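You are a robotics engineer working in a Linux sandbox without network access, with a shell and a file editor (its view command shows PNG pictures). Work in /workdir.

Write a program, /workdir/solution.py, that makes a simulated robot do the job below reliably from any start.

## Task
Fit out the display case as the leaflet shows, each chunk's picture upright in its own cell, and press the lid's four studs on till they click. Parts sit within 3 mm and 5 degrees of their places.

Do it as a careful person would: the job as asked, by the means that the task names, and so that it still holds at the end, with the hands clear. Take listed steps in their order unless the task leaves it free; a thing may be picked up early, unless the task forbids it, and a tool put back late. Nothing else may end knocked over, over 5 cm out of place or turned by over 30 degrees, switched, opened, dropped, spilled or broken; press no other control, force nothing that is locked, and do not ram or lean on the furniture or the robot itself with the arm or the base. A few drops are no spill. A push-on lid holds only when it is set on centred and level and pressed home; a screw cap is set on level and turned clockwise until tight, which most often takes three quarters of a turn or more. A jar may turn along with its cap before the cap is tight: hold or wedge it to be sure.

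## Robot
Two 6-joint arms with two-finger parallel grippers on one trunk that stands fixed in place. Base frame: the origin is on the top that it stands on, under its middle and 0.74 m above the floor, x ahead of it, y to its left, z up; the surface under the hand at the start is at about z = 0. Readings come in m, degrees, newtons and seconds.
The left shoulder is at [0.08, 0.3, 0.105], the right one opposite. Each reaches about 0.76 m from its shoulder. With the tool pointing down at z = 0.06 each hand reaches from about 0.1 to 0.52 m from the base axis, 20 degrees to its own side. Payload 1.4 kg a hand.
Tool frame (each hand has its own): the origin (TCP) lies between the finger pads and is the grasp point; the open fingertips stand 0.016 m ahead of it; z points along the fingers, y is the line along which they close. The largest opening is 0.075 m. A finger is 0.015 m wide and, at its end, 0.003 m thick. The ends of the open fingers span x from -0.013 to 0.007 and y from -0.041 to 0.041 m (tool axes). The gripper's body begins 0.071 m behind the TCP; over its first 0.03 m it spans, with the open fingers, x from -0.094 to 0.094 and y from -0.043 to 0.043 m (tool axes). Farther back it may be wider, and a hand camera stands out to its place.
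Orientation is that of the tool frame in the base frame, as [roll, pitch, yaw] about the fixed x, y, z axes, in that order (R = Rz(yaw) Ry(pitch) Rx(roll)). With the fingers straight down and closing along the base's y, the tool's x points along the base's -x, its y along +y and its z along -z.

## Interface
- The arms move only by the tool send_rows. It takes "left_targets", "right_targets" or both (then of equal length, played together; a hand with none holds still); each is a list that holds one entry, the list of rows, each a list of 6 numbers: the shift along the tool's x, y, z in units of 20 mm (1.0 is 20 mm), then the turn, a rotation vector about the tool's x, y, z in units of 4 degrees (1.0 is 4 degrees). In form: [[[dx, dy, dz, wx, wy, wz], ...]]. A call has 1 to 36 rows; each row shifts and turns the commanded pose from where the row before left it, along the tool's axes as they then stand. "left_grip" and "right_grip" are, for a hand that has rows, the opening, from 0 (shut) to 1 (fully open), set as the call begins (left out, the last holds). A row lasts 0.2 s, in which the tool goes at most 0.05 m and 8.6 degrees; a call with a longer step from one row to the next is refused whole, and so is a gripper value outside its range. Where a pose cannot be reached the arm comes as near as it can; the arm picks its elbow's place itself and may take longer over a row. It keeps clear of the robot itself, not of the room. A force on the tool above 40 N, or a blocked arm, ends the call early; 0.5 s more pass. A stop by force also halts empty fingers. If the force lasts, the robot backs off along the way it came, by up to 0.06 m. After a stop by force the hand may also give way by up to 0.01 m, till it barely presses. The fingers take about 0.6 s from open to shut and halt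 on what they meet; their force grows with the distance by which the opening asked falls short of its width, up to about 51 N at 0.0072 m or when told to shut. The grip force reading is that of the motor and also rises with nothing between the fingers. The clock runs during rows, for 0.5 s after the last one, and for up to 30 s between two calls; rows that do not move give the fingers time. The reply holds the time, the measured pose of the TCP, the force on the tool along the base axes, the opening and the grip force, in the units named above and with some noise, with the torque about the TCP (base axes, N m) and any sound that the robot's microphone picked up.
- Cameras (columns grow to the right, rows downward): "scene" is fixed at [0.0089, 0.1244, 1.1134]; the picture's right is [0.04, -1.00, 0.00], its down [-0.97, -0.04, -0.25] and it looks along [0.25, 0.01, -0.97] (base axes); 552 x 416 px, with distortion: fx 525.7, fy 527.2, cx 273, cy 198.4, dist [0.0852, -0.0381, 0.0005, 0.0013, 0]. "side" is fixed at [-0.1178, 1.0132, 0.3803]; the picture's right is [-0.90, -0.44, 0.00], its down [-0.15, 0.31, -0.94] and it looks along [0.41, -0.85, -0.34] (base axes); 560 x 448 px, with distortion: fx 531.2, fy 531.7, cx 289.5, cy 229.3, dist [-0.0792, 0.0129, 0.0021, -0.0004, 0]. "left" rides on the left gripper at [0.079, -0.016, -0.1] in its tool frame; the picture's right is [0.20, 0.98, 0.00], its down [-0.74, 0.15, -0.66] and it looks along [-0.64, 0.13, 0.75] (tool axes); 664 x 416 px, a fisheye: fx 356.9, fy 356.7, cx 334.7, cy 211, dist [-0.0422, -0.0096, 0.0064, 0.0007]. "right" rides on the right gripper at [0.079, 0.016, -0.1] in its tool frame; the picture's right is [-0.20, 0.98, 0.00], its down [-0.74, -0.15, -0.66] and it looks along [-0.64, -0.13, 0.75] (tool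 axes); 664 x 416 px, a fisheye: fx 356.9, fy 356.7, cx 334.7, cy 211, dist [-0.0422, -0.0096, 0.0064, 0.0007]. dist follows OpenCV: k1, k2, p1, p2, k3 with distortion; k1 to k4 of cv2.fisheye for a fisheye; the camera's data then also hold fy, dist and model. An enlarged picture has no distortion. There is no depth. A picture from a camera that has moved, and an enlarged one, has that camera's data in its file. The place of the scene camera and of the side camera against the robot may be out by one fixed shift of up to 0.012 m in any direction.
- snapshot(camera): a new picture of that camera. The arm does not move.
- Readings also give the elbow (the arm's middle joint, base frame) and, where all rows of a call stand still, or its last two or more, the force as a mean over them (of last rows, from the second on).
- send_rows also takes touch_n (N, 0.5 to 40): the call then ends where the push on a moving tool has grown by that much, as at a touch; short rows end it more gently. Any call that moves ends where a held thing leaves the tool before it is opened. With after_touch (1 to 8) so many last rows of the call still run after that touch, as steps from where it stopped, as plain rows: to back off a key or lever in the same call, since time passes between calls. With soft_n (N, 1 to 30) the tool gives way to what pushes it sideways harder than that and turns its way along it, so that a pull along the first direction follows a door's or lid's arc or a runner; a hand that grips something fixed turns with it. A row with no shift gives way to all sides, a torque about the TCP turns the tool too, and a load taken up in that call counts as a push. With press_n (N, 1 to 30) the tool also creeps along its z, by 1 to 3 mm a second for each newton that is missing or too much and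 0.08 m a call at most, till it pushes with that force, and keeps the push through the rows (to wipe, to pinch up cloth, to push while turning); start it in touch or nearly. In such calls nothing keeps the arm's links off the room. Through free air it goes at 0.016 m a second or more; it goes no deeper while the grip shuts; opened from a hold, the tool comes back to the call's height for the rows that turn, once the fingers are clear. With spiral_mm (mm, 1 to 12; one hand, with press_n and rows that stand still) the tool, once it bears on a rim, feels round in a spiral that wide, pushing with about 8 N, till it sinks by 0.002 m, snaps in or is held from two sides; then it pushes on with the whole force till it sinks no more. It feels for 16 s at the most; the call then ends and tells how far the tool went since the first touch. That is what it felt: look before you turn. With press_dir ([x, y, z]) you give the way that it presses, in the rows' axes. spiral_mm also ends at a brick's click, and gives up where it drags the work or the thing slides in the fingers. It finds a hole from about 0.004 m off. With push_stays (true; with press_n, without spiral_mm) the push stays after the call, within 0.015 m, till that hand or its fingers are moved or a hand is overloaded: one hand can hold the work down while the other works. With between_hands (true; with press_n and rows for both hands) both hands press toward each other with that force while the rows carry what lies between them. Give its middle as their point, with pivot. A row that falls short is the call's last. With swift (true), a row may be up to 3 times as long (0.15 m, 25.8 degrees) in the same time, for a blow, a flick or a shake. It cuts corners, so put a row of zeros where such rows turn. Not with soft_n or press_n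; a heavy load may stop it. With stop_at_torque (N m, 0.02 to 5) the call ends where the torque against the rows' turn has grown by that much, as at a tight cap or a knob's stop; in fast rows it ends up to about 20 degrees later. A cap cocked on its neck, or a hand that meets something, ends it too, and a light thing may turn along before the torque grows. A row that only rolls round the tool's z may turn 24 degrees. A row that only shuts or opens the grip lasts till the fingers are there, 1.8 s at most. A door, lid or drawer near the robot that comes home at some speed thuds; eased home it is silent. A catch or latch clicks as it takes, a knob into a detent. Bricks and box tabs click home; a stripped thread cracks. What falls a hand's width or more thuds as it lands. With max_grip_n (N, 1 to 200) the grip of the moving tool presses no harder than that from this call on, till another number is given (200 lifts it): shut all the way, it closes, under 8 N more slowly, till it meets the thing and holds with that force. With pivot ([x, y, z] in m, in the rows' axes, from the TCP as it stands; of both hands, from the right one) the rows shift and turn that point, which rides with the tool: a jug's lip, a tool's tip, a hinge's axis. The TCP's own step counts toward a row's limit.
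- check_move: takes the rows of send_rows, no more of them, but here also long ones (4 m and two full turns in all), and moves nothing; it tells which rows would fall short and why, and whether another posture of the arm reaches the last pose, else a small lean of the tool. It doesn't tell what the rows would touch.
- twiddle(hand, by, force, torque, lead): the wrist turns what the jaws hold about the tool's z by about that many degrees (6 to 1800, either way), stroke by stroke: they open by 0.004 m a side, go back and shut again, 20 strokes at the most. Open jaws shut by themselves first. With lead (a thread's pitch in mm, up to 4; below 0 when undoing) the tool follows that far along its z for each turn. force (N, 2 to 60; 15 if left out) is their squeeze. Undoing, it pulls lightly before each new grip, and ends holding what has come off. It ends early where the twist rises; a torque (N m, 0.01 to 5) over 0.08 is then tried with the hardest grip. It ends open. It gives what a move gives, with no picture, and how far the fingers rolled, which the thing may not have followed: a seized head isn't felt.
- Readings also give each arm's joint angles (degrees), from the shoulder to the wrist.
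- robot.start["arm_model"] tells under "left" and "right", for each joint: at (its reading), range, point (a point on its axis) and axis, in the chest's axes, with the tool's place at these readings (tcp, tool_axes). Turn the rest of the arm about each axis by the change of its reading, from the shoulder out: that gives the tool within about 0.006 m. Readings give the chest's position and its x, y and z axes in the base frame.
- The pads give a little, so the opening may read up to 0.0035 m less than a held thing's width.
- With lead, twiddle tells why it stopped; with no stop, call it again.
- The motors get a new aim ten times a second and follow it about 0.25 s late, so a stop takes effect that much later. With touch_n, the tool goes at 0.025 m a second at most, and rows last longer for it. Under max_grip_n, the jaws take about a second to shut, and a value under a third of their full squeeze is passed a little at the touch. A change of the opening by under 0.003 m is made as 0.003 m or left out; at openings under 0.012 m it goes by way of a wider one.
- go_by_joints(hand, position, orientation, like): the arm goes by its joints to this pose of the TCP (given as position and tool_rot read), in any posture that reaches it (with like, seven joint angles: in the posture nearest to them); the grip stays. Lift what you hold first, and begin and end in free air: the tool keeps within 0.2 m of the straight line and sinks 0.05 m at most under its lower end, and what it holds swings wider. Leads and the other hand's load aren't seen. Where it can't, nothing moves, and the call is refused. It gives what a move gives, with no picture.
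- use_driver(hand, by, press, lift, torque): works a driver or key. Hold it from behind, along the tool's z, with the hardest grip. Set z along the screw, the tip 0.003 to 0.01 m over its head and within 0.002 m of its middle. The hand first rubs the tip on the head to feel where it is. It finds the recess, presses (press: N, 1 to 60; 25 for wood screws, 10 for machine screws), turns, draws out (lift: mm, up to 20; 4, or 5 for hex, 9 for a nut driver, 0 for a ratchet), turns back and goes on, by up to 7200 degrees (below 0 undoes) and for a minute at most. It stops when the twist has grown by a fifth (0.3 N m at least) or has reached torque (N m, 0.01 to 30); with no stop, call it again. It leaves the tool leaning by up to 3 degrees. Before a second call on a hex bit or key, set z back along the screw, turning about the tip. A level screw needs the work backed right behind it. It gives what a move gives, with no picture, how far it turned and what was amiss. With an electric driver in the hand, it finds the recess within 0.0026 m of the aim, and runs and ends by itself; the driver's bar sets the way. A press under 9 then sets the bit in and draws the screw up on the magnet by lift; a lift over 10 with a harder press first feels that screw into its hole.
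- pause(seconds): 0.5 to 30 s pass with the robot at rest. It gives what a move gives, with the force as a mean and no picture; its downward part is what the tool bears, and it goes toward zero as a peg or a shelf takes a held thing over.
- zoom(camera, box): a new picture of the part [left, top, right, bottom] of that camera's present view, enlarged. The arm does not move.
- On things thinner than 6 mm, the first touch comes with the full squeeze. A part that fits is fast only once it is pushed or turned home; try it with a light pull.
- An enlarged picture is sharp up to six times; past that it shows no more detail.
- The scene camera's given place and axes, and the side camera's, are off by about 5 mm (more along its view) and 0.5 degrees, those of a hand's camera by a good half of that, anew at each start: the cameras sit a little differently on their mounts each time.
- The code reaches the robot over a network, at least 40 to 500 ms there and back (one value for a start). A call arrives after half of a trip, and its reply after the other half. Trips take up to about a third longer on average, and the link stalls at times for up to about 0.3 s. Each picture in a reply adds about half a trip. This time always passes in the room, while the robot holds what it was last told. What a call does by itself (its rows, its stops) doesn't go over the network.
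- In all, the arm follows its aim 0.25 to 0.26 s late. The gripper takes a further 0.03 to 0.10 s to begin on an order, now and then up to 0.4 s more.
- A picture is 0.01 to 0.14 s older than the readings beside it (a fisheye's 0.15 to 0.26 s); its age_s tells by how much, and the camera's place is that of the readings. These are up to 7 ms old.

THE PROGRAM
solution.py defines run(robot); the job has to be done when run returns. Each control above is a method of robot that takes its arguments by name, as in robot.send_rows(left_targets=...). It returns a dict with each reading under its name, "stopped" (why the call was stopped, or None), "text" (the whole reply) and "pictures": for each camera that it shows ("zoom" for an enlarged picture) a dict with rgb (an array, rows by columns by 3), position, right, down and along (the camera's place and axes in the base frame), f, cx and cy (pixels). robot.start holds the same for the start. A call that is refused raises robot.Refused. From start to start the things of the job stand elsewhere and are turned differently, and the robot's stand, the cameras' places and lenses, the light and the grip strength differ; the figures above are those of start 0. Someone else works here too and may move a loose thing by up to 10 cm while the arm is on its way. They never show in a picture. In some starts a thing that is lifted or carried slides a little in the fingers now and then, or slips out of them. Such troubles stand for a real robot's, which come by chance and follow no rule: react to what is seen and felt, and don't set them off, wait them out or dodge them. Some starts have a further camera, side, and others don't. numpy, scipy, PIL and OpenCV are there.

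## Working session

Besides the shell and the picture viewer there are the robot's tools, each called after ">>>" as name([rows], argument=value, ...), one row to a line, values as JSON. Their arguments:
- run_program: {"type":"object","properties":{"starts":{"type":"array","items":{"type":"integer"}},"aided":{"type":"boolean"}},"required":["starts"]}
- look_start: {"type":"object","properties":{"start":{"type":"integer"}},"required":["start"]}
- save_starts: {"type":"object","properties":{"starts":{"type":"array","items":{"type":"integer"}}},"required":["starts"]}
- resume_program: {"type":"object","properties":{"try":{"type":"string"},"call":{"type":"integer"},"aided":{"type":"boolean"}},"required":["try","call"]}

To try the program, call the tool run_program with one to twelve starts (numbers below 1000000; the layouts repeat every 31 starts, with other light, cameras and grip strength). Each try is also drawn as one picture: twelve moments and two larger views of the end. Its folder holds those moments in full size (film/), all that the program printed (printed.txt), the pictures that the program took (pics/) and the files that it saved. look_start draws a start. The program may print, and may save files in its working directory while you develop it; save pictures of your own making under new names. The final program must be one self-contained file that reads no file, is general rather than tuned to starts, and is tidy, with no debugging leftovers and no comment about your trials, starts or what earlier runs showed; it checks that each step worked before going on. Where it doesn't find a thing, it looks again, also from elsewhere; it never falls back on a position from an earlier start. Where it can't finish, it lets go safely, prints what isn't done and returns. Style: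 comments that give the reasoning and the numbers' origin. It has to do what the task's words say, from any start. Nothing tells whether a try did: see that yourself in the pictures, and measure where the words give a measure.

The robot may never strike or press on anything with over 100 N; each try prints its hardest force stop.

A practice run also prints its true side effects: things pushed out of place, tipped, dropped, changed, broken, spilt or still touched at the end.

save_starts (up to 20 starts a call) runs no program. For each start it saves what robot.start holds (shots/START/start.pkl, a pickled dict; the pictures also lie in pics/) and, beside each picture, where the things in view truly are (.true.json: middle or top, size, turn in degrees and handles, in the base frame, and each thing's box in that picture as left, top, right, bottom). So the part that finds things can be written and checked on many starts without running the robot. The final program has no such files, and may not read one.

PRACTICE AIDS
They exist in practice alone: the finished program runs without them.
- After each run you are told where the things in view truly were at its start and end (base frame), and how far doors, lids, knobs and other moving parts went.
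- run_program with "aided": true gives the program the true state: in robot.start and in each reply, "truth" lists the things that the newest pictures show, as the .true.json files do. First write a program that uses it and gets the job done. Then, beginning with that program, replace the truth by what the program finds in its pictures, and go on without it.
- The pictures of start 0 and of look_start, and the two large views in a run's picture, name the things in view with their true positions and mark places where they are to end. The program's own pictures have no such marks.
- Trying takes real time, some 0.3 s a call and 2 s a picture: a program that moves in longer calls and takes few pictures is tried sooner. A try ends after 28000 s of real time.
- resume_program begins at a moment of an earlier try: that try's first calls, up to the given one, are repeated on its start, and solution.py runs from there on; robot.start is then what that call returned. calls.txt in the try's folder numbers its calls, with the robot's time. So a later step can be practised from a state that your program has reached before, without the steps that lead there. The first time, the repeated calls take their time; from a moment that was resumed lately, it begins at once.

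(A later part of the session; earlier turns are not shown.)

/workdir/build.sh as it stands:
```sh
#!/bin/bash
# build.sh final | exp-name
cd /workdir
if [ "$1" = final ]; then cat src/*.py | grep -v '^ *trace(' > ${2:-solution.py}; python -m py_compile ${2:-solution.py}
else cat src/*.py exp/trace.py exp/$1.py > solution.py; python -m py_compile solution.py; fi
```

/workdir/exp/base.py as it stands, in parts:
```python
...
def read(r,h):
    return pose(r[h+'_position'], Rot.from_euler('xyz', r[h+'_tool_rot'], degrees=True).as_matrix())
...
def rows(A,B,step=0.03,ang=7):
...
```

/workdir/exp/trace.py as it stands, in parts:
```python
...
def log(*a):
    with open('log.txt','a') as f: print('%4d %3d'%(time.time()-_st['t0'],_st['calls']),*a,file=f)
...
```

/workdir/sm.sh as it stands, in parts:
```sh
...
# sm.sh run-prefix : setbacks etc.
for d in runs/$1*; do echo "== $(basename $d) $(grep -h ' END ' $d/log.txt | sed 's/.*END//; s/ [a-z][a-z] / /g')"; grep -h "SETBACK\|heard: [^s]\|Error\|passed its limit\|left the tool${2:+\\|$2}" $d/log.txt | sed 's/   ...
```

```bash
cd /workdir && sed -n 808,886p runs/081_start31/log.txt | grep -v "fit#\|in hand" | cut -c1-190 | sed 's/  */ /g; s/stopped in row.*//' 
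```

```text
1073 438 send l 14 {} [502.5 55.8 65.2] F [0.6, -1.4, -0.6] gap 0.0149 
1075 440 line up [-0.71 -0.74 9.72 -0.14 0.07 0.08] 1.0128361935678853
1079 441 send l 14 {} [504. 54.7 69. ] F [0.5, 0.3, -0.8] gap 0.0149 
1081 443 line up [ 0.8 0.52 13.71 0.32 -0.15 -0.26] 0.8896379693875056
1082 444 send l 4 {} [503.4 56.2 64. ] F [-0.16, -0.15, -0.2] gap 0.0149 
1090 445 send l 15 {'press_n': 3} [503.8 55.7 56.6] F [-0.5, 0.59, 3.21] gap 0.0149 
1090 445 touch [-0.44 -0.55 1.27] aim [0. 0. 0.] 0
1096 446 send l 7 {} [503.6 56.5 55.3] F [-2.47, 1.41, 8.25] gap 0.0149 
1096 446 leant 11 [-0.2 0.76 -1.32 0.08 0.18 -0. ] [-0.05 -0.07 0. ]
1102 447 send l 7 {} [500.7 57.8 52.5] F [0.23, -0.35, 19.99] gap 0.0149 
1102 447 leant 17 [-3.09 1.94 -4.1 0.39 0.46 -0.13] [-0.07 -0.16 0. ]
1108 448 send l 7 {} [499.4 59. 50.7] F [-0.59, 0.16, 20.57] gap 0.0149 
1108 448 leant 22 [-4.34 3.1 -6.04 0.72 1.18 -0.03] [-0.09 -0.2 0.03]
1115 449 send l 7 {} [498.8 60. 48.4] F [0.7, -0.89, 23.61] gap 0.0149 heard: snap
1115 449 leant 26 [-4.92 4.07 -8.42 0.89 1.54 -0.04] [-0.08 -0.23 0. ]
1118 450 send l 12 {'touch_n': 0.5} [503.3 56.3 54.7] F [-1.1, 1.4, 9.2] gap 0.0149 
1118 450 eased [-0.58 0.37 -1.82 0.03 0.19 -0.01] [ 0. -0.07 0.01]
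1121 451 send l 5 {'left_grip': 0.43} [502.5 57.6 53. ] F [-0.42, -0.02, 5.4] gap 0.0318 
1123 452 send l 8 {} [489. 64.8 89.5] F [0.13, -0.2, -1.16] gap 0.0318 
1124 453 LEFT stud 2 [ 0.7 0.8 0.7 -0.1 -0.3 0.1] max 1.0 TRUE [ 0.7 -0.2 8.5] yaw 67 tilt 0
1124 453 plan stud 3 at [ 0.11 0.56 -0. ] taking 0.46 direct 0.79 left tilt 15 None
1127 454 send l 23 {'left_grip': 0.43} [ 86.3 550.3 103.3] F [0.0, 1.2, 0.14] gap 0.0318 
1129 456 send l 8 {} [100.9 548.2 40.1] F [-0.33, 0.14, 0.8] gap 0.0318 
1131 459 send l 6 {} [107. 550.6 19.4] F [0.09, -0.28, 0.42] gap 0.0318 
1132 460 send l 4 {} [106.9 549.7 19.2] F [0.05, 1.55, 1.15] gap 0.0319 
1132 460 at grasp [-0.58 -0.57 0.66 -0.16 0. -0.03]
1133 461 send l 5 {'left_grip': 0.0} [106.8 550. 19.1] F [0.4, 1.71, 0.45] gap 0.0149 
1136 462 send l 11 {} [ 86.3 548.4 99.7] F [0.4, 0.27, -0.94] gap 0.0147 
1142 463 send l 19 {} [489.2 183.6 106.6] F [-0.79, 0.13, -0.49] gap 0.0147 
1146 466 send l 5 {} [496.7 182.1 84.4] F [-1.01, 0.21, -0.03] gap 0.0147 
1152 469 send l 15 {} [497.6 181.1 65.8] F [-3.6, -0.7, 0.0] gap 0.0145 
1155 471 line up [ 0.29 0.81 11.74 0.26 0.2 0.37] 0.7203837398684304
1158 472 send l 14 {} [496.1 180.8 65.2] F [-0.4, 0.2, -0.8] gap 0.0145 
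1161 474 line up [-0.95 -0.36 11.34 -0.06 0.09 0.03] 1.0102633830574832
1165 475 send l 14 {} [497.3 181.4 64.7] F [0.7, -0.5, -0.5] gap 0.0145 
1167 477 line up [-0.45 0.72 10.84 0.09 0.29 0.03] 0.8457872190042682
1168 478 send l 4 {} [497.5 180.7 64.5] F [-0.01, 0.25, -0.2] gap 0.0145 
1178 478 JOLT {dis[0,1],sho+1[-1,0],sho-1[0,-1],sho+0[1,0],pin[-1,-1],gre[1,-1],cle[1,2]}
1178 479 send l 15 {'press_n': 3} [497.3 180.8 56.1] F [1.82, -0.32, 2.52] gap 0.0145 
1178 479 touch [-0.22 -0.06 2.28] aim [0. 0. 0.] 0
1183 480 send l 7 {} [497.5 181.1 55. ] F [-1.85, 0.5, 8.06] gap 0.0145 
1183 480 leant 11 [ 0.19 0.29 -1.07 -0.08 -0.18 -0. ] [-0.01 0.04 0.02]
1190 481 send l 7 {} [496.4 181. 53.4] F [-1.47, 0.19, 15.53] gap 0.0145 
1190 481 leant 17 [-0.88 0.15 -2.83 0.09 0.4 -0.02] [-0.02 -0.14 0. ]
1197 482 send l 7 {} [493.9 183.3 50.4] F [0.64, -0.78, 21.5] gap 0.0145 heard: snap
1197 482 leant 22 [-3.34 2.43 -5.99 0.43 1.12 0.18] [ 0.1 -0.22 0. ]
1201 483 send l 12 {'touch_n': 0.5} [497.1 182.7 54.1] F [-0.2, -0.5, 5.1] gap 0.0145 
1201 483 eased [-0.21 1.85 -2.06 0.07 0.09 0.1 ] [ 0.06 -0.08 0. ]
1206 484 send l 5 {'left_grip': 0.43} [494.9 178.7 54.4] F [1.0, -1.93, 7.26] gap 0.0315 
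1208 485 send l 7 {} [486.7 182.7 96. ] F [-0.65, -0.08, -0.8] gap 0.0316 
```

```bash
cd /workdir && cat > q21.py <<'E'
import glob,re,numpy as np
A=[];D=[];runs=[]
for d in sorted(glob.glob('runs/0[5-9]*')):
    try: L=open(d+'/log.txt').read().split('\n')
    except: continue
    pre={};fin={};lid=False;stud=False
    for l in L:
        if 'LEFT lid' in l: lid=True
        if 'LEFT stud' in l: stud=True
        if 'LEFT' in l and 'chunk' in l: lid=False
        if ' inspected ' in l:
            c=l.split()[3]; v=np.array(list(map(float,re.findall(r'-?\d+\.\d*',l.split('[')[1])[:2])))
            if not lid: pre[c]=v
            if stud: fin[c]=v
    if len(pre)==8 and len(fin)>=6:
        a=np.array([pre[c] for c in fin]); f=np.array([fin[c] for c in fin]); A.append(a); D.append(f-a); runs.append(d)
        print(d[5:],'pre max %.1f  change max %.1f  final max %.1f'%tuple(np.linalg.norm(x,axis=1).max() for x in (a,f-a,f)))
a=np.vstack(A); n=np.linalg.norm(a,axis=1); print(len(runs),np.percentile(n,[50,75,90,95]),[(t,(n>t).mean().round(2)) for t in (1.0,1.2,1.4,1.6)])
rng=np.random.default_rng(0)
for lim in 1.8,1.6,1.4,1.2,1.0:
    pool=a[n<lim]; fail=0;N=0
    for d in D[-30:]:
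        for _ in range(500):
            x=pool[rng.integers(len(pool),size=len(d))]*rng.choice([-1,1],(len(d),2))+d+rng.normal(0,.15,(len(d),2)); fail+=np.linalg.norm(x,axis=1).max()>3; N+=1
    print(lim,fail/N)
E
python q21.py | tail -46
```

```text
064_start144 pre max 1.2  change max 1.5  final max 2.1
064_start145 pre max 2.0  change max 1.7  final max 1.6
064_start146 pre max 1.5  change max 0.7  final max 1.3
065_start147 pre max 1.3  change max 0.5  final max 1.3
065_start148 pre max 1.1  change max 1.9  final max 2.0
065_start149 pre max 1.1  change max 1.5  final max 0.9
065_start150 pre max 1.7  change max 0.9  final max 2.3
065_start151 pre max 1.4  change max 0.7  final max 1.5
065_start152 pre max 0.9  change max 0.4  final max 0.8
065_start153 pre max 1.5  change max 0.3  final max 1.7
065_start154 pre max 1.2  change max 0.5  final max 1.1
065_start155 pre max 1.3  change max 0.8  final max 1.6
065_start156 pre max 1.3  change max 1.0  final max 1.7
065_start158 pre max 0.9  change max 1.2  final max 1.8
069_start159 pre max 1.1  change max 0.5  final max 1.1
069_start160 pre max 1.4  change max 0.8  final max 1.3
069_start161 pre max 1.6  change max 0.6  final max 1.3
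069_start162 pre max 1.4  change max 0.5  final max 1.3
069_start163 pre max 1.7  change max 0.3  final max 1.6
069_start164 pre max 1.0  change max 0.5  final max 1.0
069_start165 pre max 1.0  change max 0.3  final max 1.0
069_start166 pre max 1.2  change max 0.7  final max 1.3
069_start167 pre max 1.8  change max 1.0  final max 1.8
069_start168 pre max 1.2  change max 0.3  final max 1.2
069_start169 pre max 0.8  change max 0.5  final max 0.7
069_start170 pre max 1.4  change max 0.4  final max 1.5
071_start172 pre max 1.1  change max 0.7  final max 1.5
071_start173 pre max 1.3  change max 0.8  final max 1.4
081_start173 pre max 1.0  change max 0.5  final max 1.2
081_start31 pre max 1.6  change max 2.0  final max 2.7
081_start33 pre max 1.1  change max 1.3  final max 1.3
081_start35 pre max 1.2  change max 1.0  final max 1.3
081_start37 pre max 1.7  change max 0.7  final max 1.5
081_start42 pre max 0.9  change max 0.5  final max 1.1
081_start46 pre max 1.6  change max 0.3  final max 1.4
081_start49 pre max 1.3  change max 0.6  final max 1.2
081_start51 pre max 1.0  change max 0.9  final max 1.1
081_start53 pre max 1.0  change max 0.6  final max 1.4
081_start56 pre max 1.3  change max 0.7  final max 1.2
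081_start59 pre max 1.0  change max 0.3  final max 1.1
81 [0.7920226  1.09102016 1.48983211 1.72308527] [(1.0, np.float64(0.33)), (1.2, np.float64(0.21)), (1.4, np.float64(0.12)), (1.6, np.float64(0.07))]
1.8 0.0029333333333333334
1.6 0.0020666666666666667
1.4 0.0018666666666666666
1.2 0.001
1.0 0.00046666666666666666
```

```bash
cd /workdir && ./build.sh final && wc solution.py && awk 'length>130' solution.py | wc -l; grep -n "trace\|U_\b\|open(\|pickle\|truth\|TODO\|start [0-9]\|layout" solution.py | head; python -m pyflakes solution.py 2>&1 | head; sed -n 1,30p solution.py; diff <(cat src_bak70/*.py) <(cat src/*.py) | head -80
```

```text
  2887  19569 151960 solution.py
0
python3.13: No module named pyflakes
"""Fit out the display case: four dividers, eight picture chunks, the lid and its four studs.

The arms' readings are off by millimetres and degrees, and the slots leave half a millimetre, so every
part is aimed by sight: models of the things are fitted to the pictures, and one Kalman filter joins
these fits with the readings. A step that does not check out raises Setback and is planned anew.

Lengths are in metres and angles in radians, unless a comment says otherwise.
"""

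import contextlib
import copy
import functools
import itertools

import cv2
import numpy as np
from scipy.optimize import linprog
from scipy.spatial import ConvexHull

MM = 0.001
DEG = np.pi / 180
UP = np.array([0.0, 0.0, 1.0])


# ---------------------------------------------------------------- poses
# A pose is a 4 x 4 matrix; a small change of one is six numbers, shift then turn.

def turn(vector):
    return cv2.Rodrigues(np.asarray(vector, float))[0]

1108,1109c1108,1111
<     """Where the tool waits before it goes to T: straight up by rise, then back along its own axis."""
<     back = np.maximum(CARRY_HEIGHT - T[..., 2, 3] - rise, 0.015)
---
>     """Where the tool waits before it goes to T: straight up by rise, then back along its own axis.
>     Close by an arm's foot, its wrist cannot bend far enough for the full height."""
>     cramped = np.min([np.linalg.norm(T[..., :2, 3] - base[:2], axis=-1) for base in BASES.values()], 0) < 0.11
>     back = np.maximum(np.where(cramped, 0.065, CARRY_HEIGHT) - T[..., 2, 3] - rise, 0.015)
1503c1505,1506
<         guess, J = self.belief.between(self.cameras["scene"], self.belief)
---
>         camera = self.cameras["scene"]
>         guess, J = self.belief.between(camera, self.belief)
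1509c1512,1514
<         picture.T = self.cameras["scene"].T
---
>         # The plates do not reveal its fixed shift against the arms themselves, which may be up to 12 mm.
>         self.belief.loosen(camera, in_own_axes(camera.T, spread([6 * MM, 6 * MM, 0], 0)))
>         picture.T = camera.T
1861c1866
<         plain, costs = grip_set([(yaw, 0) for yaw in range(0, 360, 15)], range(-35, 56, 5), 1.5, (-1, 11))
---
>         plain, costs = grip_set([(yaw, 0) for yaw in range(0, 360, 15)], range(-35, 56, 5), 1.5, (-1, 7))
2332a2338,2342
>         if isinstance(lie, Cornered):
>             # If the hand leans, its lower finger has to stay on the mat as it closes, or the upper one passes over the part.
>             arm.move(shifted(arm.T, -12 * MM * abs(T[2, 1]) * UP), free=False)
>             for force in 6, 200:        # gently first, lest a part caught by the very tips be shot out of reach
>                 arm.send([arm.command] * 5, 0, max_grip_n=force)
2391a2402
>         balls = hand_balls(arm.side, part.lie.opening)
2393,2394c2404,2405
<             jutting = max(MM - carry(rest @ grip, finger_corners(part.lie.opening, 1)[0])[:, 2].min(), 0)
<             relay = self.relay(part, (shifted(rest @ grip, (jutting + MM) * UP)[None], only_this), retaking)
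---
>             jutting = max((balls[:, 3] - carry(rest @ grip, balls[:, :3])[:, 2]).max(), 0)      # of a finger, under the part
>             relay = self.relay(part, (shifted(rest @ grip, (jutting + 2 * MM) * UP)[None], only_this), retaking)
```

>>> run_program(starts=[183,184,185,186,187,188,189,190,191,192,193,204])

```text
start 183: the program ran to its end; ended at 1262 s after 639 calls; force stops 0; side effects: none; picture: runs/082_start183/film.png
truly, at the start (base frame, m): display case middle [0.338, 0.2, 0.024], turned -90.0 degrees; long divider middle [0.318, 0.584, 0.019], turned -67.0 degrees; short divider middle [0.23, 0.546, 0.019], turned -67.0 degrees; short divider middle [0.26, 0.559, 0.019], turned -67.0 degrees; short divider middle [0.289, 0.572, 0.019], turned -67.0 degrees; red painted chunk middle [0.132, 0.081, 0.01], turned -36.0 degrees; yellow painted chunk middle [0.268, -0.153, 0.01], turned -120.0 degrees; blue painted chunk middle [0.338, 0.0, 0.01], turned 75.0 degrees; pink painted chunk middle [0.227, 0.299, 0.01], turned 21.0 degrees; green painted chunk middle [0.436, -0.175, 0.01], turned -94.0 degrees; black painted chunk middle [0.101, -0.179, 0.01], turned 73.0 degrees; orange painted chunk middle [0.299, -0.085, 0.01], turned 79.0 degrees; purple painted chunk middle [0.484, 0.103, 0.01], turned 40.0 degrees; clear lid middle [0.576, -0.123, 0.012], turned -92.0 degrees; press stud middle [0.444, 0.364, 0.008], turned 68.0 degrees; press stud middle [0.287, 0.412, 0.008], turned 53.0 degrees
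truly, at the end (base frame, m): display case middle [0.338, 0.2, 0.024], turned -90.0 degrees; long divider middle [0.338, 0.2, 0.022], turned -90.0 degrees; short divider middle [0.338, 0.132, 0.022], turned 180.0 degrees; short divider middle [0.338, 0.268, 0.022], turned 180.0 degrees; short divider middle [0.338, 0.201, 0.022], turned 180.0 degrees; red painted chunk middle [0.37, 0.303, 0.018], turned -90.0 degrees; yellow painted chunk middle [0.369, 0.234, 0.018], turned -90.0 degrees; blue painted chunk middle [0.368, 0.166, 0.018], turned -90.0 degrees; pink painted chunk middle [0.369, 0.098, 0.018], turned -90.0 degrees; green painted chunk middle [0.307, 0.303, 0.018], turned -90.0 degrees; black painted chunk middle [0.308, 0.235, 0.018], turned -90.0 degrees; orange painted chunk middle [0.307, 0.166, 0.018], turned -90.0 degrees; purple painted chunk middle [0.307, 0.099, 0.018], turned -90.0 degrees; clear lid middle [0.339, 0.2, 0.048], turned 90.0 degrees; press stud middle [0.403, 0.339, 0.048], turned 85.0 degrees; press stud middle [0.273, 0.061, 0.048], turned 173.0 degrees
The display case is fitted out and its studs have clicked.

start 184: the program ran to its end; ended at 1174 s after 666 calls; force stops 0; side effects: none; picture: runs/082_start184/film.png
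truly, at the start (base frame, m): display case middle [0.351, 0.208, 0.024], turned -87.0 degrees; long divider middle [0.425, 0.555, 0.019], turned -95.0 degrees; short divider middle [0.329, 0.564, 0.019], turned -95.0 degrees; short divider middle [0.361, 0.561, 0.019], turned -95.0 degrees; short divider middle [0.393, 0.558, 0.019], turned -95.0 degrees; red painted chunk middle [0.451, -0.232, 0.01], turned 151.0 degrees; yellow painted chunk middle [0.215, 0.075, 0.01], turned -155.0 degrees; blue painted chunk middle [0.167, -0.106, 0.01], turned -9.0 degrees; pink painted chunk middle [0.475, 0.151, 0.01], turned 6.0 degrees; green painted chunk middle [0.148, -0.176, 0.01], turned -111.0 degrees; black painted chunk middle [0.205, -0.291, 0.01], turned -19.0 degrees; orange painted chunk middle [0.298, -0.275, 0.01], turned 60.0 degrees; purple painted chunk middle [0.328, -0.077, 0.01], turned -139.0 degrees; clear lid middle [0.556, -0.083, 0.012], turned -10.0 degrees; press stud middle [0.365, 0.444, 0.008], turned 167.0 degrees; press stud middle [0.245, 0.332, 0.008], turned -23.0 degrees
truly, at the end (base frame, m): display case middle [0.35, 0.208, 0.024], turned -87.0 degrees; long divider middle [0.351, 0.208, 0.022], turned 93.0 degrees; short divider middle [0.354, 0.14, 0.022], turned -177.0 degrees; short divider middle [0.347, 0.276, 0.022], turned -177.0 degrees; short divider middle [0.35, 0.208, 0.022], turned -177.0 degrees; red painted chunk middle [0.376, 0.312, 0.018], turned -87.0 degrees; yellow painted chunk middle [0.379, 0.244, 0.018], turned -87.0 degrees; blue painted chunk middle [0.383, 0.176, 0.018], turned -87.0 degrees; pink painted chunk middle [0.386, 0.108, 0.018], turned -87.0 degrees; green painted chunk middle [0.315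, 0.309, 0.018], turned -87.0 degrees; black painted chunk middle [0.317, 0.241, 0.018], turned -87.0 degrees; orange painted chunk middle [0.32, 0.172, 0.018], turned -88.0 degrees; purple painted chunk middle [0.323, 0.105, 0.018], turned -87.0 degrees; clear lid middle [0.35, 0.208, 0.048], turned -88.0 degrees; press stud middle [0.409, 0.35, 0.048], turned 171.0 degrees; press stud middle [0.279, 0.344, 0.048], turned -23.0 degrees
The display case is fitted out and its studs have clicked.

start 185: the program ran to its end; ended at 1226 s after 606 calls; force stops 0; side effects: none; picture: runs/082_start185/film.png
truly, at the start (base frame, m): display case middle [0.345, 0.159, 0.024], turned -87.0 degrees; long divider middle [0.359, 0.463, 0.019], turned -68.0 degrees; short divider middle [0.27, 0.428, 0.019], turned -68.0 degrees; short divider middle [0.3, 0.44, 0.019], turned -68.0 degrees; short divider middle [0.329, 0.452, 0.019], turned -68.0 degrees; red painted chunk middle [0.176, -0.067, 0.01], turned 76.0 degrees; yellow painted chunk middle [0.221, 0.178, 0.01], turned -109.0 degrees; blue painted chunk middle [0.215, -0.23, 0.01], turned -12.0 degrees; pink painted chunk middle [0.228, 0.0, 0.01], turned 59.0 degrees; green painted chunk middle [0.121, 0.155, 0.01], turned 139.0 degrees; black painted chunk middle [0.169, -0.18, 0.01], turned 0.0 degrees; orange painted chunk middle [0.204, 0.081, 0.01], turned 10.0 degrees; purple painted chunk middle [0.299, -0.038, 0.01], turned 113.0 degrees; clear lid middle [0.522, -0.188, 0.012], turned 135.0 degrees; press stud middle [0.452, 0.33, 0.008], turned 176.0 degrees; press stud middle [0.498, 0.28, 0.008], turned 119.0 degrees
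truly, at the end (base frame, m): display case middle [0.345, 0.159, 0.024], turned -87.0 degrees; long divider middle [0.345, 0.159, 0.022], turned -87.0 degrees; short divider middle [0.349, 0.091, 0.022], turned 3.0 degrees; short divider middle [0.341, 0.227, 0.022], turned 3.0 degrees; short divider middle [0.345, 0.159, 0.022], turned 3.0 degrees; red painted chunk middle [0.37, 0.263, 0.018], turned -87.0 degrees; yellow painted chunk middle [0.373, 0.195, 0.018], turned -87.0 degrees; blue painted chunk middle [0.377, 0.127, 0.018], turned -87.0 degrees; pink painted chunk middle [0.381, 0.059, 0.018], turned -86.0 degrees; green painted chunk middle [0.308, 0.259, 0.018], turned -87.0 degrees; black painted chunk middle [0.31, 0.192, 0.018], turned -86.0 degrees; orange painted chunk middle [0.316, 0.124, 0.018], turned -87.0 degrees; purple painted chunk middle [0.319, 0.055, 0.018], turned -87.0 degrees; clear lid middle [0.344, 0.16, 0.048], turned -87.0 degrees; press stud middle [0.272, 0.294, 0.048], turned -15.0 degrees; press stud middle [0.402, 0.301, 0.048], turned 137.0 degrees
The display case is fitted out and its studs have clicked.

start 186: the program ran to its end; ended at 1195 s after 568 calls; force stops 0; side effects: none; picture: runs/082_start186/film.png
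truly, at the start (base frame, m): display case middle [0.363, 0.103, 0.024], turned -176.0 degrees; long divider middle [0.249, 0.432, 0.019], turned -110.0 degrees; short divider middle [0.159, 0.465, 0.019], turned -110.0 degrees; short divider middle [0.189, 0.454, 0.019], turned -110.0 degrees; short divider middle [0.219, 0.443, 0.019], turned -110.0 degrees; red painted chunk middle [0.191, 0.226, 0.01], turned -88.0 degrees; yellow painted chunk middle [0.093, 0.0, 0.01], turned 175.0 degrees; blue painted chunk middle [0.348, -0.129, 0.01], turned 149.0 degrees; pink painted chunk middle [0.434, 0.325, 0.01], turned 30.0 degrees; green painted chunk middle [0.15, -0.174, 0.01], turned 97.0 degrees; black painted chunk middle [0.329, -0.037, 0.01], turned 19.0 degrees; orange painted chunk middle [0.321, -0.21, 0.01], turned -28.0 degrees; purple painted chunk middle [0.228, -0.159, 0.01], turned 4.0 degrees; clear lid middle [0.559, -0.132, 0.012], turned -2.0 degrees; press stud middle [0.098, 0.561, 0.008], turned 155.0 degrees; press stud middle [0.407, 0.451, 0.008], turned -112.0 degrees
truly, at the end (base frame, m): display case middle [0.364, 0.103, 0.024], turned -177.0 degrees; long divider middle [0.364, 0.103, 0.022], turned -177.0 degrees; short divider middle [0.296, 0.099, 0.022], turned 93.0 degrees; short divider middle [0.431, 0.107, 0.022], turned 94.0 degrees; short divider middle [0.363, 0.103, 0.022], turned 93.0 degrees; red painted chunk middle [0.468, 0.078, 0.018], turned -177.0 degrees; yellow painted chunk middle [0.399, 0.074, 0.018], turned -176.0 degrees; blue painted chunk middle [0.331, 0.07, 0.018], turned -177.0 degrees; pink painted chunk middle [0.264, 0.066, 0.018], turned -176.0 degrees; green painted chunk middle [0.463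, 0.14, 0.018], turned -177.0 degrees; black painted chunk middle [0.395, 0.135, 0.018], turned -177.0 degrees; orange painted chunk middle [0.328, 0.132, 0.018], turned -176.0 degrees; purple painted chunk middle [0.261, 0.128, 0.018], turned -176.0 degrees; clear lid middle [0.363, 0.103, 0.048], turned 4.0 degrees; press stud middle [0.229, 0.03, 0.048], turned -96.0 degrees; press stud middle [0.498, 0.176, 0.048], turned -79.0 degrees
The display case is fitted out and its studs have clicked.

start 187: the program ran to its end; ended at 1355 s after 615 calls; force stops 0; side effects: none; picture: runs/082_start187/film.png
truly, at the start (base frame, m): display case middle [0.324, 0.163, 0.024], turned 95.0 degrees; long divider middle [0.276, 0.564, 0.019], turned -72.0 degrees; short divider middle [0.185, 0.535, 0.019], turned -72.0 degrees; short divider middle [0.215, 0.545, 0.019], turned -72.0 degrees; short divider middle [0.246, 0.555, 0.019], turned -72.0 degrees; red painted chunk middle [0.346, -0.095, 0.01], turned 104.0 degrees; yellow painted chunk middle [0.403, -0.307, 0.01], turned 31.0 degrees; blue painted chunk middle [0.127, -0.156, 0.01], turned -120.0 degrees; pink painted chunk middle [0.147, 0.204, 0.01], turned 130.0 degrees; green painted chunk middle [0.461, 0.051, 0.01], turned -102.0 degrees; black painted chunk middle [0.097, 0.061, 0.01], turned -80.0 degrees; orange painted chunk middle [0.376, -0.229, 0.01], turned 106.0 degrees; purple painted chunk middle [0.182, 0.075, 0.01], turned -81.0 degrees; clear lid middle [0.557, -0.104, 0.012], turned -175.0 degrees; press stud middle [0.46, 0.257, 0.008], turned 160.0 degrees; press stud middle [0.172, 0.362, 0.008], turned 110.0 degrees
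truly, at the end (base frame, m): display case middle [0.324, 0.162, 0.024], turned 95.0 degrees; long divider middle [0.323, 0.162, 0.022], turned 95.0 degrees; short divider middle [0.317, 0.23, 0.022], turned -175.0 degrees; short divider middle [0.329, 0.095, 0.022], turned -175.0 degrees; short divider middle [0.323, 0.162, 0.022], turned -175.0 degrees; red painted chunk middle [0.303, 0.059, 0.018], turned 95.0 degrees; yellow painted chunk middle [0.296, 0.125, 0.018], turned 95.0 degrees; blue painted chunk middle [0.289, 0.194, 0.018], turned 95.0 degrees; pink painted chunk middle [0.283, 0.26, 0.018], turned 96.0 degrees; green painted chunk middle [0.364, 0.064, 0.018], turned 96.0 degrees; black painted chunk middle [0.356, 0.132, 0.018], turned 96.0 degrees; orange painted chunk middle [0.351, 0.199, 0.018], turned 96.0 degrees; purple painted chunk middle [0.344, 0.267, 0.018], turned 95.0 degrees; clear lid middle [0.323, 0.163, 0.048], turned 96.0 degrees; press stud middle [0.246, 0.295, 0.048], turned 164.0 degrees; press stud middle [0.376, 0.307, 0.048], turned -36.0 degrees
The display case is fitted out and its studs have clicked.

start 188: the program ran to its end; ended at 1375 s after 603 calls; force stops 0; side effects: none; picture: runs/082_start188/film.png
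truly, at the start (base frame, m): display case middle [0.325, -0.19, 0.024], turned 101.0 degrees; long divider middle [0.336, 0.135, 0.019], turned -72.0 degrees; short divider middle [0.245, 0.105, 0.019], turned -72.0 degrees; short divider middle [0.275, 0.115, 0.019], turned -72.0 degrees; short divider middle [0.306, 0.125, 0.019], turned -72.0 degrees; red painted chunk middle [0.277, -0.436, 0.01], turned -55.0 degrees; yellow painted chunk middle [0.095, -0.608, 0.01], turned -172.0 degrees; blue painted chunk middle [0.333, -0.546, 0.01], turned -15.0 degrees; pink painted chunk middle [0.177, -0.464, 0.01], turned 157.0 degrees; green painted chunk middle [0.125, -0.353, 0.01], turned 84.0 degrees; black painted chunk middle [0.468, -0.327, 0.01], turned 15.0 degrees; orange painted chunk middle [0.521, -0.574, 0.01], turned -161.0 degrees; purple painted chunk middle [0.436, -0.656, 0.01], turned 129.0 degrees; clear lid middle [0.529, -0.454, 0.012], turned -177.0 degrees; press stud middle [0.218, 0.009, 0.008], turned 19.0 degrees; press stud middle [0.141, -0.047, 0.008], turned -63.0 degrees
truly, at the end (base frame, m): display case middle [0.324, -0.19, 0.024], turned 101.0 degrees; long divider middle [0.324, -0.19, 0.022], turned -79.0 degrees; short divider middle [0.311, -0.123, 0.022], turned -169.0 degrees; short divider middle [0.337, -0.257, 0.022], turned -169.0 degrees; short divider middle [0.324, -0.19, 0.022], turned -169.0 degrees; red painted chunk middle [0.313, -0.296, 0.018], turned 101.0 degrees; yellow painted chunk middle [0.3, -0.229, 0.018], turned 101.0 degrees; blue painted chunk middle [0.287, -0.162, 0.018], turned 101.0 degrees; pink painted chunk middle [0.274, -0.096, 0.018], turned 101.0 degrees; green painted chunk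 middle [0.374, -0.284, 0.018], turned 101.0 degrees; black painted chunk middle [0.361, -0.217, 0.018], turned 101.0 degrees; orange painted chunk middle [0.348, -0.151, 0.018], turned 101.0 degrees; purple painted chunk middle [0.334, -0.084, 0.018], turned 100.0 degrees; clear lid middle [0.324, -0.19, 0.048], turned -79.0 degrees; press stud middle [0.362, -0.041, 0.048], turned -30.0 degrees; press stud middle [0.286, -0.339, 0.048], turned -142.0 degrees
The display case is fitted out and its studs have clicked.

start 189: the program ran to its end; ended at 1073 s after 567 calls; force stops 0; side effects: none; picture: runs/082_start189/film.png
truly, at the start (base frame, m): display case middle [0.329, 0.183, 0.024], turned 47.0 degrees; long divider middle [0.358, 0.52, 0.019], turned -90.0 degrees; short divider middle [0.262, 0.52, 0.019], turned -90.0 degrees; short divider middle [0.294, 0.52, 0.019], turned -90.0 degrees; short divider middle [0.326, 0.52, 0.019], turned -90.0 degrees; red painted chunk middle [0.217, -0.201, 0.01], turned 177.0 degrees; yellow painted chunk middle [0.333, -0.162, 0.01], turned -55.0 degrees; blue painted chunk middle [0.266, -0.124, 0.01], turned 14.0 degrees; pink painted chunk middle [0.345, -0.345, 0.01], turned -103.0 degrees; green painted chunk middle [0.212, -0.269, 0.01], turned 17.0 degrees; black painted chunk middle [0.321, -0.025, 0.01], turned 51.0 degrees; orange painted chunk middle [0.173, -0.093, 0.01], turned 142.0 degrees; purple painted chunk middle [0.254, -0.03, 0.01], turned -106.0 degrees; clear lid middle [0.528, -0.166, 0.012], turned -126.0 degrees; press stud middle [0.45, 0.398, 0.008], turned 136.0 degrees; press stud middle [0.324, 0.685, 0.008], turned -68.0 degrees
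truly, at the end (base frame, m): display case middle [0.329, 0.183, 0.024], turned 47.0 degrees; long divider middle [0.329, 0.183, 0.022], turned 47.0 degrees; short divider middle [0.374, 0.233, 0.022], turned 137.0 degrees; short divider middle [0.283, 0.133, 0.022], turned 137.0 degrees; short divider middle [0.329, 0.183, 0.022], turned 137.0 degrees; red painted chunk middle [0.236, 0.13, 0.018], turned 47.0 degrees; yellow painted chunk middle [0.283, 0.18, 0.018], turned 48.0 degrees; blue painted chunk middle [0.329, 0.228, 0.018], turned 47.0 degrees; pink painted chunk middle [0.375, 0.279, 0.018], turned 48.0 degrees; green painted chunk middle [0.282, 0.088, 0.018], turned 47.0 degrees; black painted chunk middle [0.328, 0.138, 0.018], turned 48.0 degrees; orange painted chunk middle [0.375, 0.187, 0.018], turned 47.0 degrees; purple painted chunk middle [0.42, 0.237, 0.018], turned 47.0 degrees; clear lid middle [0.329, 0.183, 0.048], turned -132.0 degrees; press stud middle [0.375, 0.329, 0.048], turned -178.0 degrees; press stud middle [0.187, 0.125, 0.048], turned -141.0 degrees
The display case is fitted out and its studs have clicked.

start 190: the program ran to its end; ended at 1084 s after 572 calls; force stops 0; side effects: none; picture: runs/082_start190/film.png
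truly, at the start (base frame, m): display case middle [0.281, 0.072, 0.024], turned 0.0 degrees; long divider middle [0.338, 0.357, 0.019], turned -90.0 degrees; short divider middle [0.242, 0.357, 0.019], turned -90.0 degrees; short divider middle [0.274, 0.357, 0.019], turned -90.0 degrees; short divider middle [0.306, 0.357, 0.019], turned -90.0 degrees; red painted chunk middle [0.181, -0.285, 0.01], turned 78.0 degrees; yellow painted chunk middle [0.294, -0.105, 0.01], turned -62.0 degrees; blue painted chunk middle [0.178, -0.457, 0.01], turned 153.0 degrees; pink painted chunk middle [0.304, -0.382, 0.01], turned 127.0 degrees; green painted chunk middle [0.352, -0.516, 0.01], turned 100.0 degrees; black painted chunk middle [0.283, -0.169, 0.01], turned -16.0 degrees; orange painted chunk middle [0.277, -0.536, 0.01], turned 30.0 degrees; purple painted chunk middle [0.174, -0.165, 0.01], turned -126.0 degrees; clear lid middle [0.559, -0.336, 0.012], turned 129.0 degrees; press stud middle [0.304, 0.182, 0.008], turned -127.0 degrees; press stud middle [0.446, 0.234, 0.008], turned 18.0 degrees
truly, at the end (base frame, m): display case middle [0.281, 0.072, 0.024], turned 0.0 degrees; long divider middle [0.282, 0.072, 0.022], turned 0.0 degrees; short divider middle [0.35, 0.072, 0.022], turned -90.0 degrees; short divider middle [0.213, 0.072, 0.022], turned -90.0 degrees; short divider middle [0.281, 0.072, 0.022], turned -90.0 degrees; red painted chunk middle [0.179, 0.104, 0.018], turned -1.0 degrees; yellow painted chunk middle [0.247, 0.103, 0.018], turned 0.0 degrees; blue painted chunk middle [0.315, 0.104, 0.018], turned 0.0 degrees; pink painted chunk middle [0.383, 0.103, 0.018], turned 0.0 degrees; green painted chunk middle [0.18, 0.041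, 0.018], turned 0.0 degrees; black painted chunk middle [0.247, 0.042, 0.018], turned 0.0 degrees; orange painted chunk middle [0.315, 0.042, 0.018], turned 1.0 degrees; purple painted chunk middle [0.382, 0.04, 0.018], turned 0.0 degrees; clear lid middle [0.281, 0.072, 0.048], turned -180.0 degrees; press stud middle [0.421, 0.136, 0.048], turned -97.0 degrees; press stud middle [0.142, 0.007, 0.048], turned -84.0 degrees
The display case is fitted out and its studs have clicked.

start 191: the program ran to its end; ended at 1170 s after 593 calls; force stops 0; side effects: none; picture: runs/082_start191/film.png
truly, at the start (base frame, m): display case middle [0.342, 0.188, 0.024], turned -88.0 degrees; long divider middle [0.322, 0.544, 0.019], turned -91.0 degrees; short divider middle [0.226, 0.545, 0.019], turned -91.0 degrees; short divider middle [0.258, 0.545, 0.019], turned -91.0 degrees; short divider middle [0.29, 0.544, 0.019], turned -91.0 degrees; red painted chunk middle [0.326, -0.333, 0.01], turned -21.0 degrees; yellow painted chunk middle [0.218, 0.158, 0.01], turned -108.0 degrees; blue painted chunk middle [0.232, -0.264, 0.01], turned 55.0 degrees; pink painted chunk middle [0.486, 0.115, 0.01], turned 65.0 degrees; green painted chunk middle [0.221, -0.134, 0.01], turned 19.0 degrees; black painted chunk middle [0.129, 0.025, 0.01], turned -56.0 degrees; orange painted chunk middle [0.186, -0.188, 0.01], turned 5.0 degrees; purple painted chunk middle [0.143, 0.145, 0.01], turned 35.0 degrees; clear lid middle [0.554, -0.128, 0.012], turned 145.0 degrees; press stud middle [0.403, 0.579, 0.008], turned -13.0 degrees; press stud middle [0.449, 0.211, 0.008], turned -87.0 degrees
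truly, at the end (base frame, m): display case middle [0.342, 0.188, 0.024], turned -88.0 degrees; long divider middle [0.342, 0.187, 0.022], turned -88.0 degrees; short divider middle [0.344, 0.12, 0.022], turned -178.0 degrees; short divider middle [0.34, 0.256, 0.022], turned -178.0 degrees; short divider middle [0.342, 0.188, 0.022], turned -178.0 degrees; red painted chunk middle [0.369, 0.291, 0.018], turned -88.0 degrees; yellow painted chunk middle [0.372, 0.222, 0.018], turned -88.0 degrees; blue painted chunk middle [0.374, 0.154, 0.018], turned -88.0 degrees; pink painted chunk middle [0.375, 0.087, 0.018], turned -88.0 degrees; green painted chunk middle [0.307, 0.288, 0.018], turned -88.0 degrees; black painted chunk middle [0.311, 0.221, 0.018], turned -87.0 degrees; orange painted chunk middle [0.312, 0.152, 0.018], turned -88.0 degrees; purple painted chunk middle [0.315, 0.085, 0.018], turned -89.0 degrees; clear lid middle [0.341, 0.187, 0.048], turned -88.0 degrees; press stud middle [0.411, 0.051, 0.048], turned -102.0 degrees; press stud middle [0.281, 0.047, 0.048], turned 128.0 degrees
The display case is fitted out and its studs have clicked.

start 192: the program ran to its end; ended at 1109 s after 586 calls; force stops 0; side effects: none; picture: runs/082_start192/film.png
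truly, at the start (base frame, m): display case middle [0.24, 0.172, 0.024], turned -79.0 degrees; long divider middle [0.246, 0.568, 0.019], turned -86.0 degrees; short divider middle [0.151, 0.561, 0.019], turned -86.0 degrees; short divider middle [0.182, 0.563, 0.019], turned -86.0 degrees; short divider middle [0.214, 0.565, 0.019], turned -86.0 degrees; red painted chunk middle [0.383, 0.125, 0.01], turned -144.0 degrees; yellow painted chunk middle [0.279, -0.261, 0.01], turned 84.0 degrees; blue painted chunk middle [0.262, -0.089, 0.01], turned -117.0 degrees; pink painted chunk middle [0.113, -0.167, 0.01], turned 172.0 degrees; green painted chunk middle [0.182, -0.077, 0.01], turned 175.0 degrees; black painted chunk middle [0.276, -0.167, 0.01], turned -37.0 degrees; orange painted chunk middle [0.187, -0.156, 0.01], turned -32.0 degrees; purple painted chunk middle [0.013, 0.087, 0.01], turned -63.0 degrees; clear lid middle [0.477, -0.178, 0.012], turned -58.0 degrees; press stud middle [0.007, 0.364, 0.008], turned -113.0 degrees; press stud middle [0.403, 0.49, 0.008], turned 106.0 degrees
truly, at the end (base frame, m): display case middle [0.239, 0.172, 0.024], turned -79.0 degrees; long divider middle [0.239, 0.172, 0.022], turned 101.0 degrees; short divider middle [0.251, 0.105, 0.022], turned -169.0 degrees; short divider middle [0.226, 0.239, 0.022], turned -169.0 degrees; short divider middle [0.239, 0.172, 0.022], turned -169.0 degrees; red painted chunk middle [0.25, 0.278, 0.018], turned -79.0 degrees; yellow painted chunk middle [0.263, 0.21, 0.018], turned -79.0 degrees; blue painted chunk middle [0.275, 0.144, 0.018], turned -79.0 degrees; pink painted chunk middle [0.288, 0.078, 0.018], turned -79.0 degrees; green painted chunk middle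 [0.19, 0.266, 0.018], turned -79.0 degrees; black painted chunk middle [0.202, 0.2, 0.018], turned -80.0 degrees; orange painted chunk middle [0.214, 0.133, 0.018], turned -79.0 degrees; purple painted chunk middle [0.228, 0.067, 0.018], turned -80.0 degrees; clear lid middle [0.238, 0.173, 0.048], turned -79.0 degrees; press stud middle [0.201, 0.023, 0.048], turned 79.0 degrees; press stud middle [0.277, 0.321, 0.048], turned 27.0 degrees
The display case is fitted out and its studs have clicked.

start 193: the program ran to its end; ended at 1038 s after 545 calls; force stops 0; side effects: none; picture: runs/082_start193/film.png
truly, at the start (base frame, m): display case middle [0.348, 0.169, 0.024], turned -94.0 degrees; long divider middle [0.221, 0.484, 0.019], turned -100.0 degrees; short divider middle [0.126, 0.5, 0.019], turned -100.0 degrees; short divider middle [0.158, 0.495, 0.019], turned -100.0 degrees; short divider middle [0.189, 0.489, 0.019], turned -100.0 degrees; red painted chunk middle [0.311, -0.186, 0.01], turned -4.0 degrees; yellow painted chunk middle [0.132, -0.041, 0.01], turned -69.0 degrees; blue painted chunk middle [0.206, -0.11, 0.01], turned 154.0 degrees; pink painted chunk middle [0.372, -0.208, 0.01], turned -61.0 degrees; green painted chunk middle [0.481, 0.054, 0.01], turned -34.0 degrees; black painted chunk middle [0.482, 0.216, 0.01], turned -120.0 degrees; orange painted chunk middle [0.364, -0.064, 0.01], turned 119.0 degrees; purple painted chunk middle [0.229, -0.036, 0.01], turned -69.0 degrees; clear lid middle [0.581, -0.163, 0.012], turned 65.0 degrees; press stud middle [0.44, 0.464, 0.008], turned 92.0 degrees; press stud middle [0.428, 0.381, 0.008], turned 123.0 degrees
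truly, at the end (base frame, m): display case middle [0.347, 0.169, 0.024], turned -94.0 degrees; long divider middle [0.347, 0.169, 0.022], turned -94.0 degrees; short divider middle [0.342, 0.102, 0.022], turned 176.0 degrees; short divider middle [0.352, 0.237, 0.022], turned 176.0 degrees; short divider middle [0.347, 0.169, 0.022], turned 176.0 degrees; red painted chunk middle [0.385, 0.268, 0.018], turned -94.0 degrees; yellow painted chunk middle [0.379, 0.2, 0.018], turned -94.0 degrees; blue painted chunk middle [0.375, 0.134, 0.018], turned -94.0 degrees; pink painted chunk middle [0.37, 0.066, 0.018], turned -94.0 degrees; green painted chunk middle [0.324, 0.272, 0.018], turned -94.0 degrees; black painted chunk middle [0.319, 0.207, 0.018], turned -95.0 degrees; orange painted chunk middle [0.314, 0.138, 0.018], turned -94.0 degrees; purple painted chunk middle [0.308, 0.069, 0.018], turned -94.0 degrees; clear lid middle [0.346, 0.169, 0.048], turned -94.0 degrees; press stud middle [0.401, 0.026, 0.048], turned -2.0 degrees; press stud middle [0.293, 0.313, 0.048], turned 119.0 degrees
The display case is fitted out and its studs have clicked.

start 204: the program ran to its end; ended at 1149 s after 610 calls; force stops 0; side effects: none; picture: runs/082_start204/film.png
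truly, at the start (base frame, m): display case middle [0.336, 0.169, 0.024], turned 91.0 degrees; long divider middle [0.483, 0.53, 0.019], turned -98.0 degrees; short divider middle [0.388, 0.544, 0.019], turned -98.0 degrees; short divider middle [0.42, 0.539, 0.019], turned -98.0 degrees; short divider middle [0.451, 0.535, 0.019], turned -98.0 degrees; red painted chunk middle [0.341, -0.033, 0.01], turned 11.0 degrees; yellow painted chunk middle [0.091, 0.099, 0.01], turned -111.0 degrees; blue painted chunk middle [0.183, -0.132, 0.01], turned 156.0 degrees; pink painted chunk middle [0.472, 0.3, 0.01], turned -165.0 degrees; green painted chunk middle [0.158, -0.268, 0.01], turned 157.0 degrees; black painted chunk middle [0.173, 0.081, 0.01], turned 136.0 degrees; orange painted chunk middle [0.127, -0.06, 0.01], turned -119.0 degrees; purple painted chunk middle [0.18, 0.209, 0.01], turned 114.0 degrees; clear lid middle [0.565, -0.148, 0.012], turned -15.0 degrees; press stud middle [0.354, 0.442, 0.008], turned 70.0 degrees; press stud middle [0.32, 0.521, 0.008], turned 106.0 degrees
truly, at the end (base frame, m): display case middle [0.336, 0.168, 0.024], turned 91.0 degrees; long divider middle [0.335, 0.168, 0.022], turned 91.0 degrees; short divider middle [0.334, 0.236, 0.022], turned -179.0 degrees; short divider middle [0.337, 0.1, 0.022], turned -179.0 degrees; short divider middle [0.335, 0.168, 0.022], turned -179.0 degrees; red painted chunk middle [0.306, 0.066, 0.018], turned 91.0 degrees; yellow painted chunk middle [0.305, 0.134, 0.018], turned 91.0 degrees; blue painted chunk middle [0.304, 0.203, 0.018], turned 91.0 degrees; pink painted chunk middle [0.303, 0.27, 0.018], turned 91.0 degrees; green painted chunk middle [0.368, 0.067,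 0.018], turned 91.0 degrees; black painted chunk middle [0.367, 0.134, 0.018], turned 92.0 degrees; orange painted chunk middle [0.366, 0.202, 0.018], turned 90.0 degrees; purple painted chunk middle [0.363, 0.271, 0.018], turned 91.0 degrees; clear lid middle [0.335, 0.169, 0.048], turned 91.0 degrees; press stud middle [0.268, 0.306, 0.048], turned 161.0 degrees; press stud middle [0.273, 0.028, 0.048], turned 62.0 degrees
The display case is fitted out and its studs have clicked.
```

```bash
cd /workdir && cp solution.py final_082.py && rm -rf src_bak80 && cp -r src src_bak82 && ls runs/082_start183 runs/082_start183/film && cat > chk.py <<'E'
import numpy as np,sys
# rows: start; case xy, long xy, 3 short xy, 8 chunks xy, lid xy, 2 studs xy (mm); case yaw
def check(rows):
  for r in rows.strip().split('\n'):
    v=list(map(float,r.split())); z=np.array(v[2::2])+1j*np.array(v[3::2]); e=np.exp(1j*np.radians(v[1])); l=(z-z[0])/e
    want=np.array([0,0]+[68*round(x.real/68) for x in l[2:5]]+[(k%4-1.5)*68+62j*(.5-k//4) for k in range(8)]+[0]+[139.5*np.sign(x.real)+65.5j*np.sign(x.imag) for x in l[14:]])
    fix=[0,1,2,3,4,14,15]; a=want[fix]-want[fix].mean(); b=z[fix]-z[fix].mean(); e=(b*a.conj()).sum(); e/=abs(e); c=z[fix].mean()-e*want[fix].mean()
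    d=abs((z-c)/e-want); print(int(v[0]),'dividers %.1f chunks %.1f lid %.1f studs %.1f'%(d[1:5].max(),d[5:13].max(),d[13],d[14:].max()))
check(sys.stdin.read())
E
python chk.py <<'E'
183 -90 338 200 338 200 338 132 338 268 338 201 370 303 369 234 368 166 369 98 307 303 308 235 307 166 307 99 339 200 403 339 273 61
184 -87 350 208 351 208 354 140 347 276 350 208 376 312 379 244 383 176 386 108 315 309 317 241 320 172 323 105 350 208 409 350 279 344
185 -87 345 159 345 159 349 91 341 227 345 159 370 263 373 195 377 127 381 59 308 259 310 192 316 124 319 55 344 160 272 294 402 301
186 -177 364 103 364 103 296 99 431 107 363 103 468 78 399 74 331 70 264 66 463 140 395 135 328 132 261 128 363 103 229 30 498 176
187 95 324 162 323 162 317 230 329 95 323 162 303 59 296 125 289 194 283 260 364 64 356 132 351 199 344 267 323 163 246 295 376 307
188 101 324 -190 324 -190 311 -123 337 -257 324 -190 313 -296 300 -229 287 -162 274 -96 374 -284 361 -217 348 -151 334 -84 324 -190 362 -41 286 -339
189 47 329 183 329 183 374 233 283 133 329 183 236 130 283 180 329 228 375 279 282 88 328 138 375 187 420 237 329 183 375 329 187 125
190 0 281 72 282 72 350 72 213 72 281 72 179 104 247 103 315 104 383 103 180 41 247 42 315 42 382 40 281 72 421 136 142 7
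191 -88 342 188 342 187 344 120 340 256 342 188 369 291 372 222 374 154 375 87 307 288 311 221 312 152 315 85 341 187 411 51 281 47
192 -79 239 172 239 172 251 105 226 239 239 172 250 278 263 210 275 144 288 78 190 266 202 200 214 133 228 67 238 173 201 23 277 321
193 -94 347 169 347 169 342 102 352 237 347 169 385 268 379 200 375 134 370 66 324 272 319 207 314 138 308 69 346 169 401 26 293 313
204 91 336 168 335 168 334 236 337 100 335 168 306 66 305 134 304 203 303 270 368 67 367 134 366 202 363 271 335 169 268 306 273 28
E
```

```text
runs/082_start183:
calls.txt
film
film.png
pics
printed.txt
solution.py

runs/082_start183/film:
00_0s.png
01_60s.png
02_93s.png
03_148s.png
04_222s.png
05_318s.png
06_395s.png
07_554s.png
08_762s.png
09_994s.png
10_1103s.png
11_1262s.png
183 dividers 0.9 chunks 1.4 lid 1.0 studs 0.8
184 dividers 0.6 chunks 1.4 lid 0.5 studs 0.6
185 dividers 0.3 chunks 2.3 lid 1.6 studs 0.9
186 dividers 0.6 chunks 1.2 lid 0.6 studs 1.1
187 dividers 0.6 chunks 2.0 lid 0.9 studs 0.5
188 dividers 0.3 chunks 1.2 lid 0.0 studs 0.3
189 dividers 0.9 chunks 1.6 lid 0.1 studs 0.9
190 dividers 0.7 chunks 1.4 lid 0.5 studs 0.7
191 dividers 1.0 chunks 1.4 lid 1.4 studs 0.8
192 dividers 0.6 chunks 1.2 lid 1.3 studs 0.5
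193 dividers 0.6 chunks 1.7 lid 1.0 studs 1.0
204 dividers 0.6 chunks 1.7 lid 1.1 studs 0.7
```

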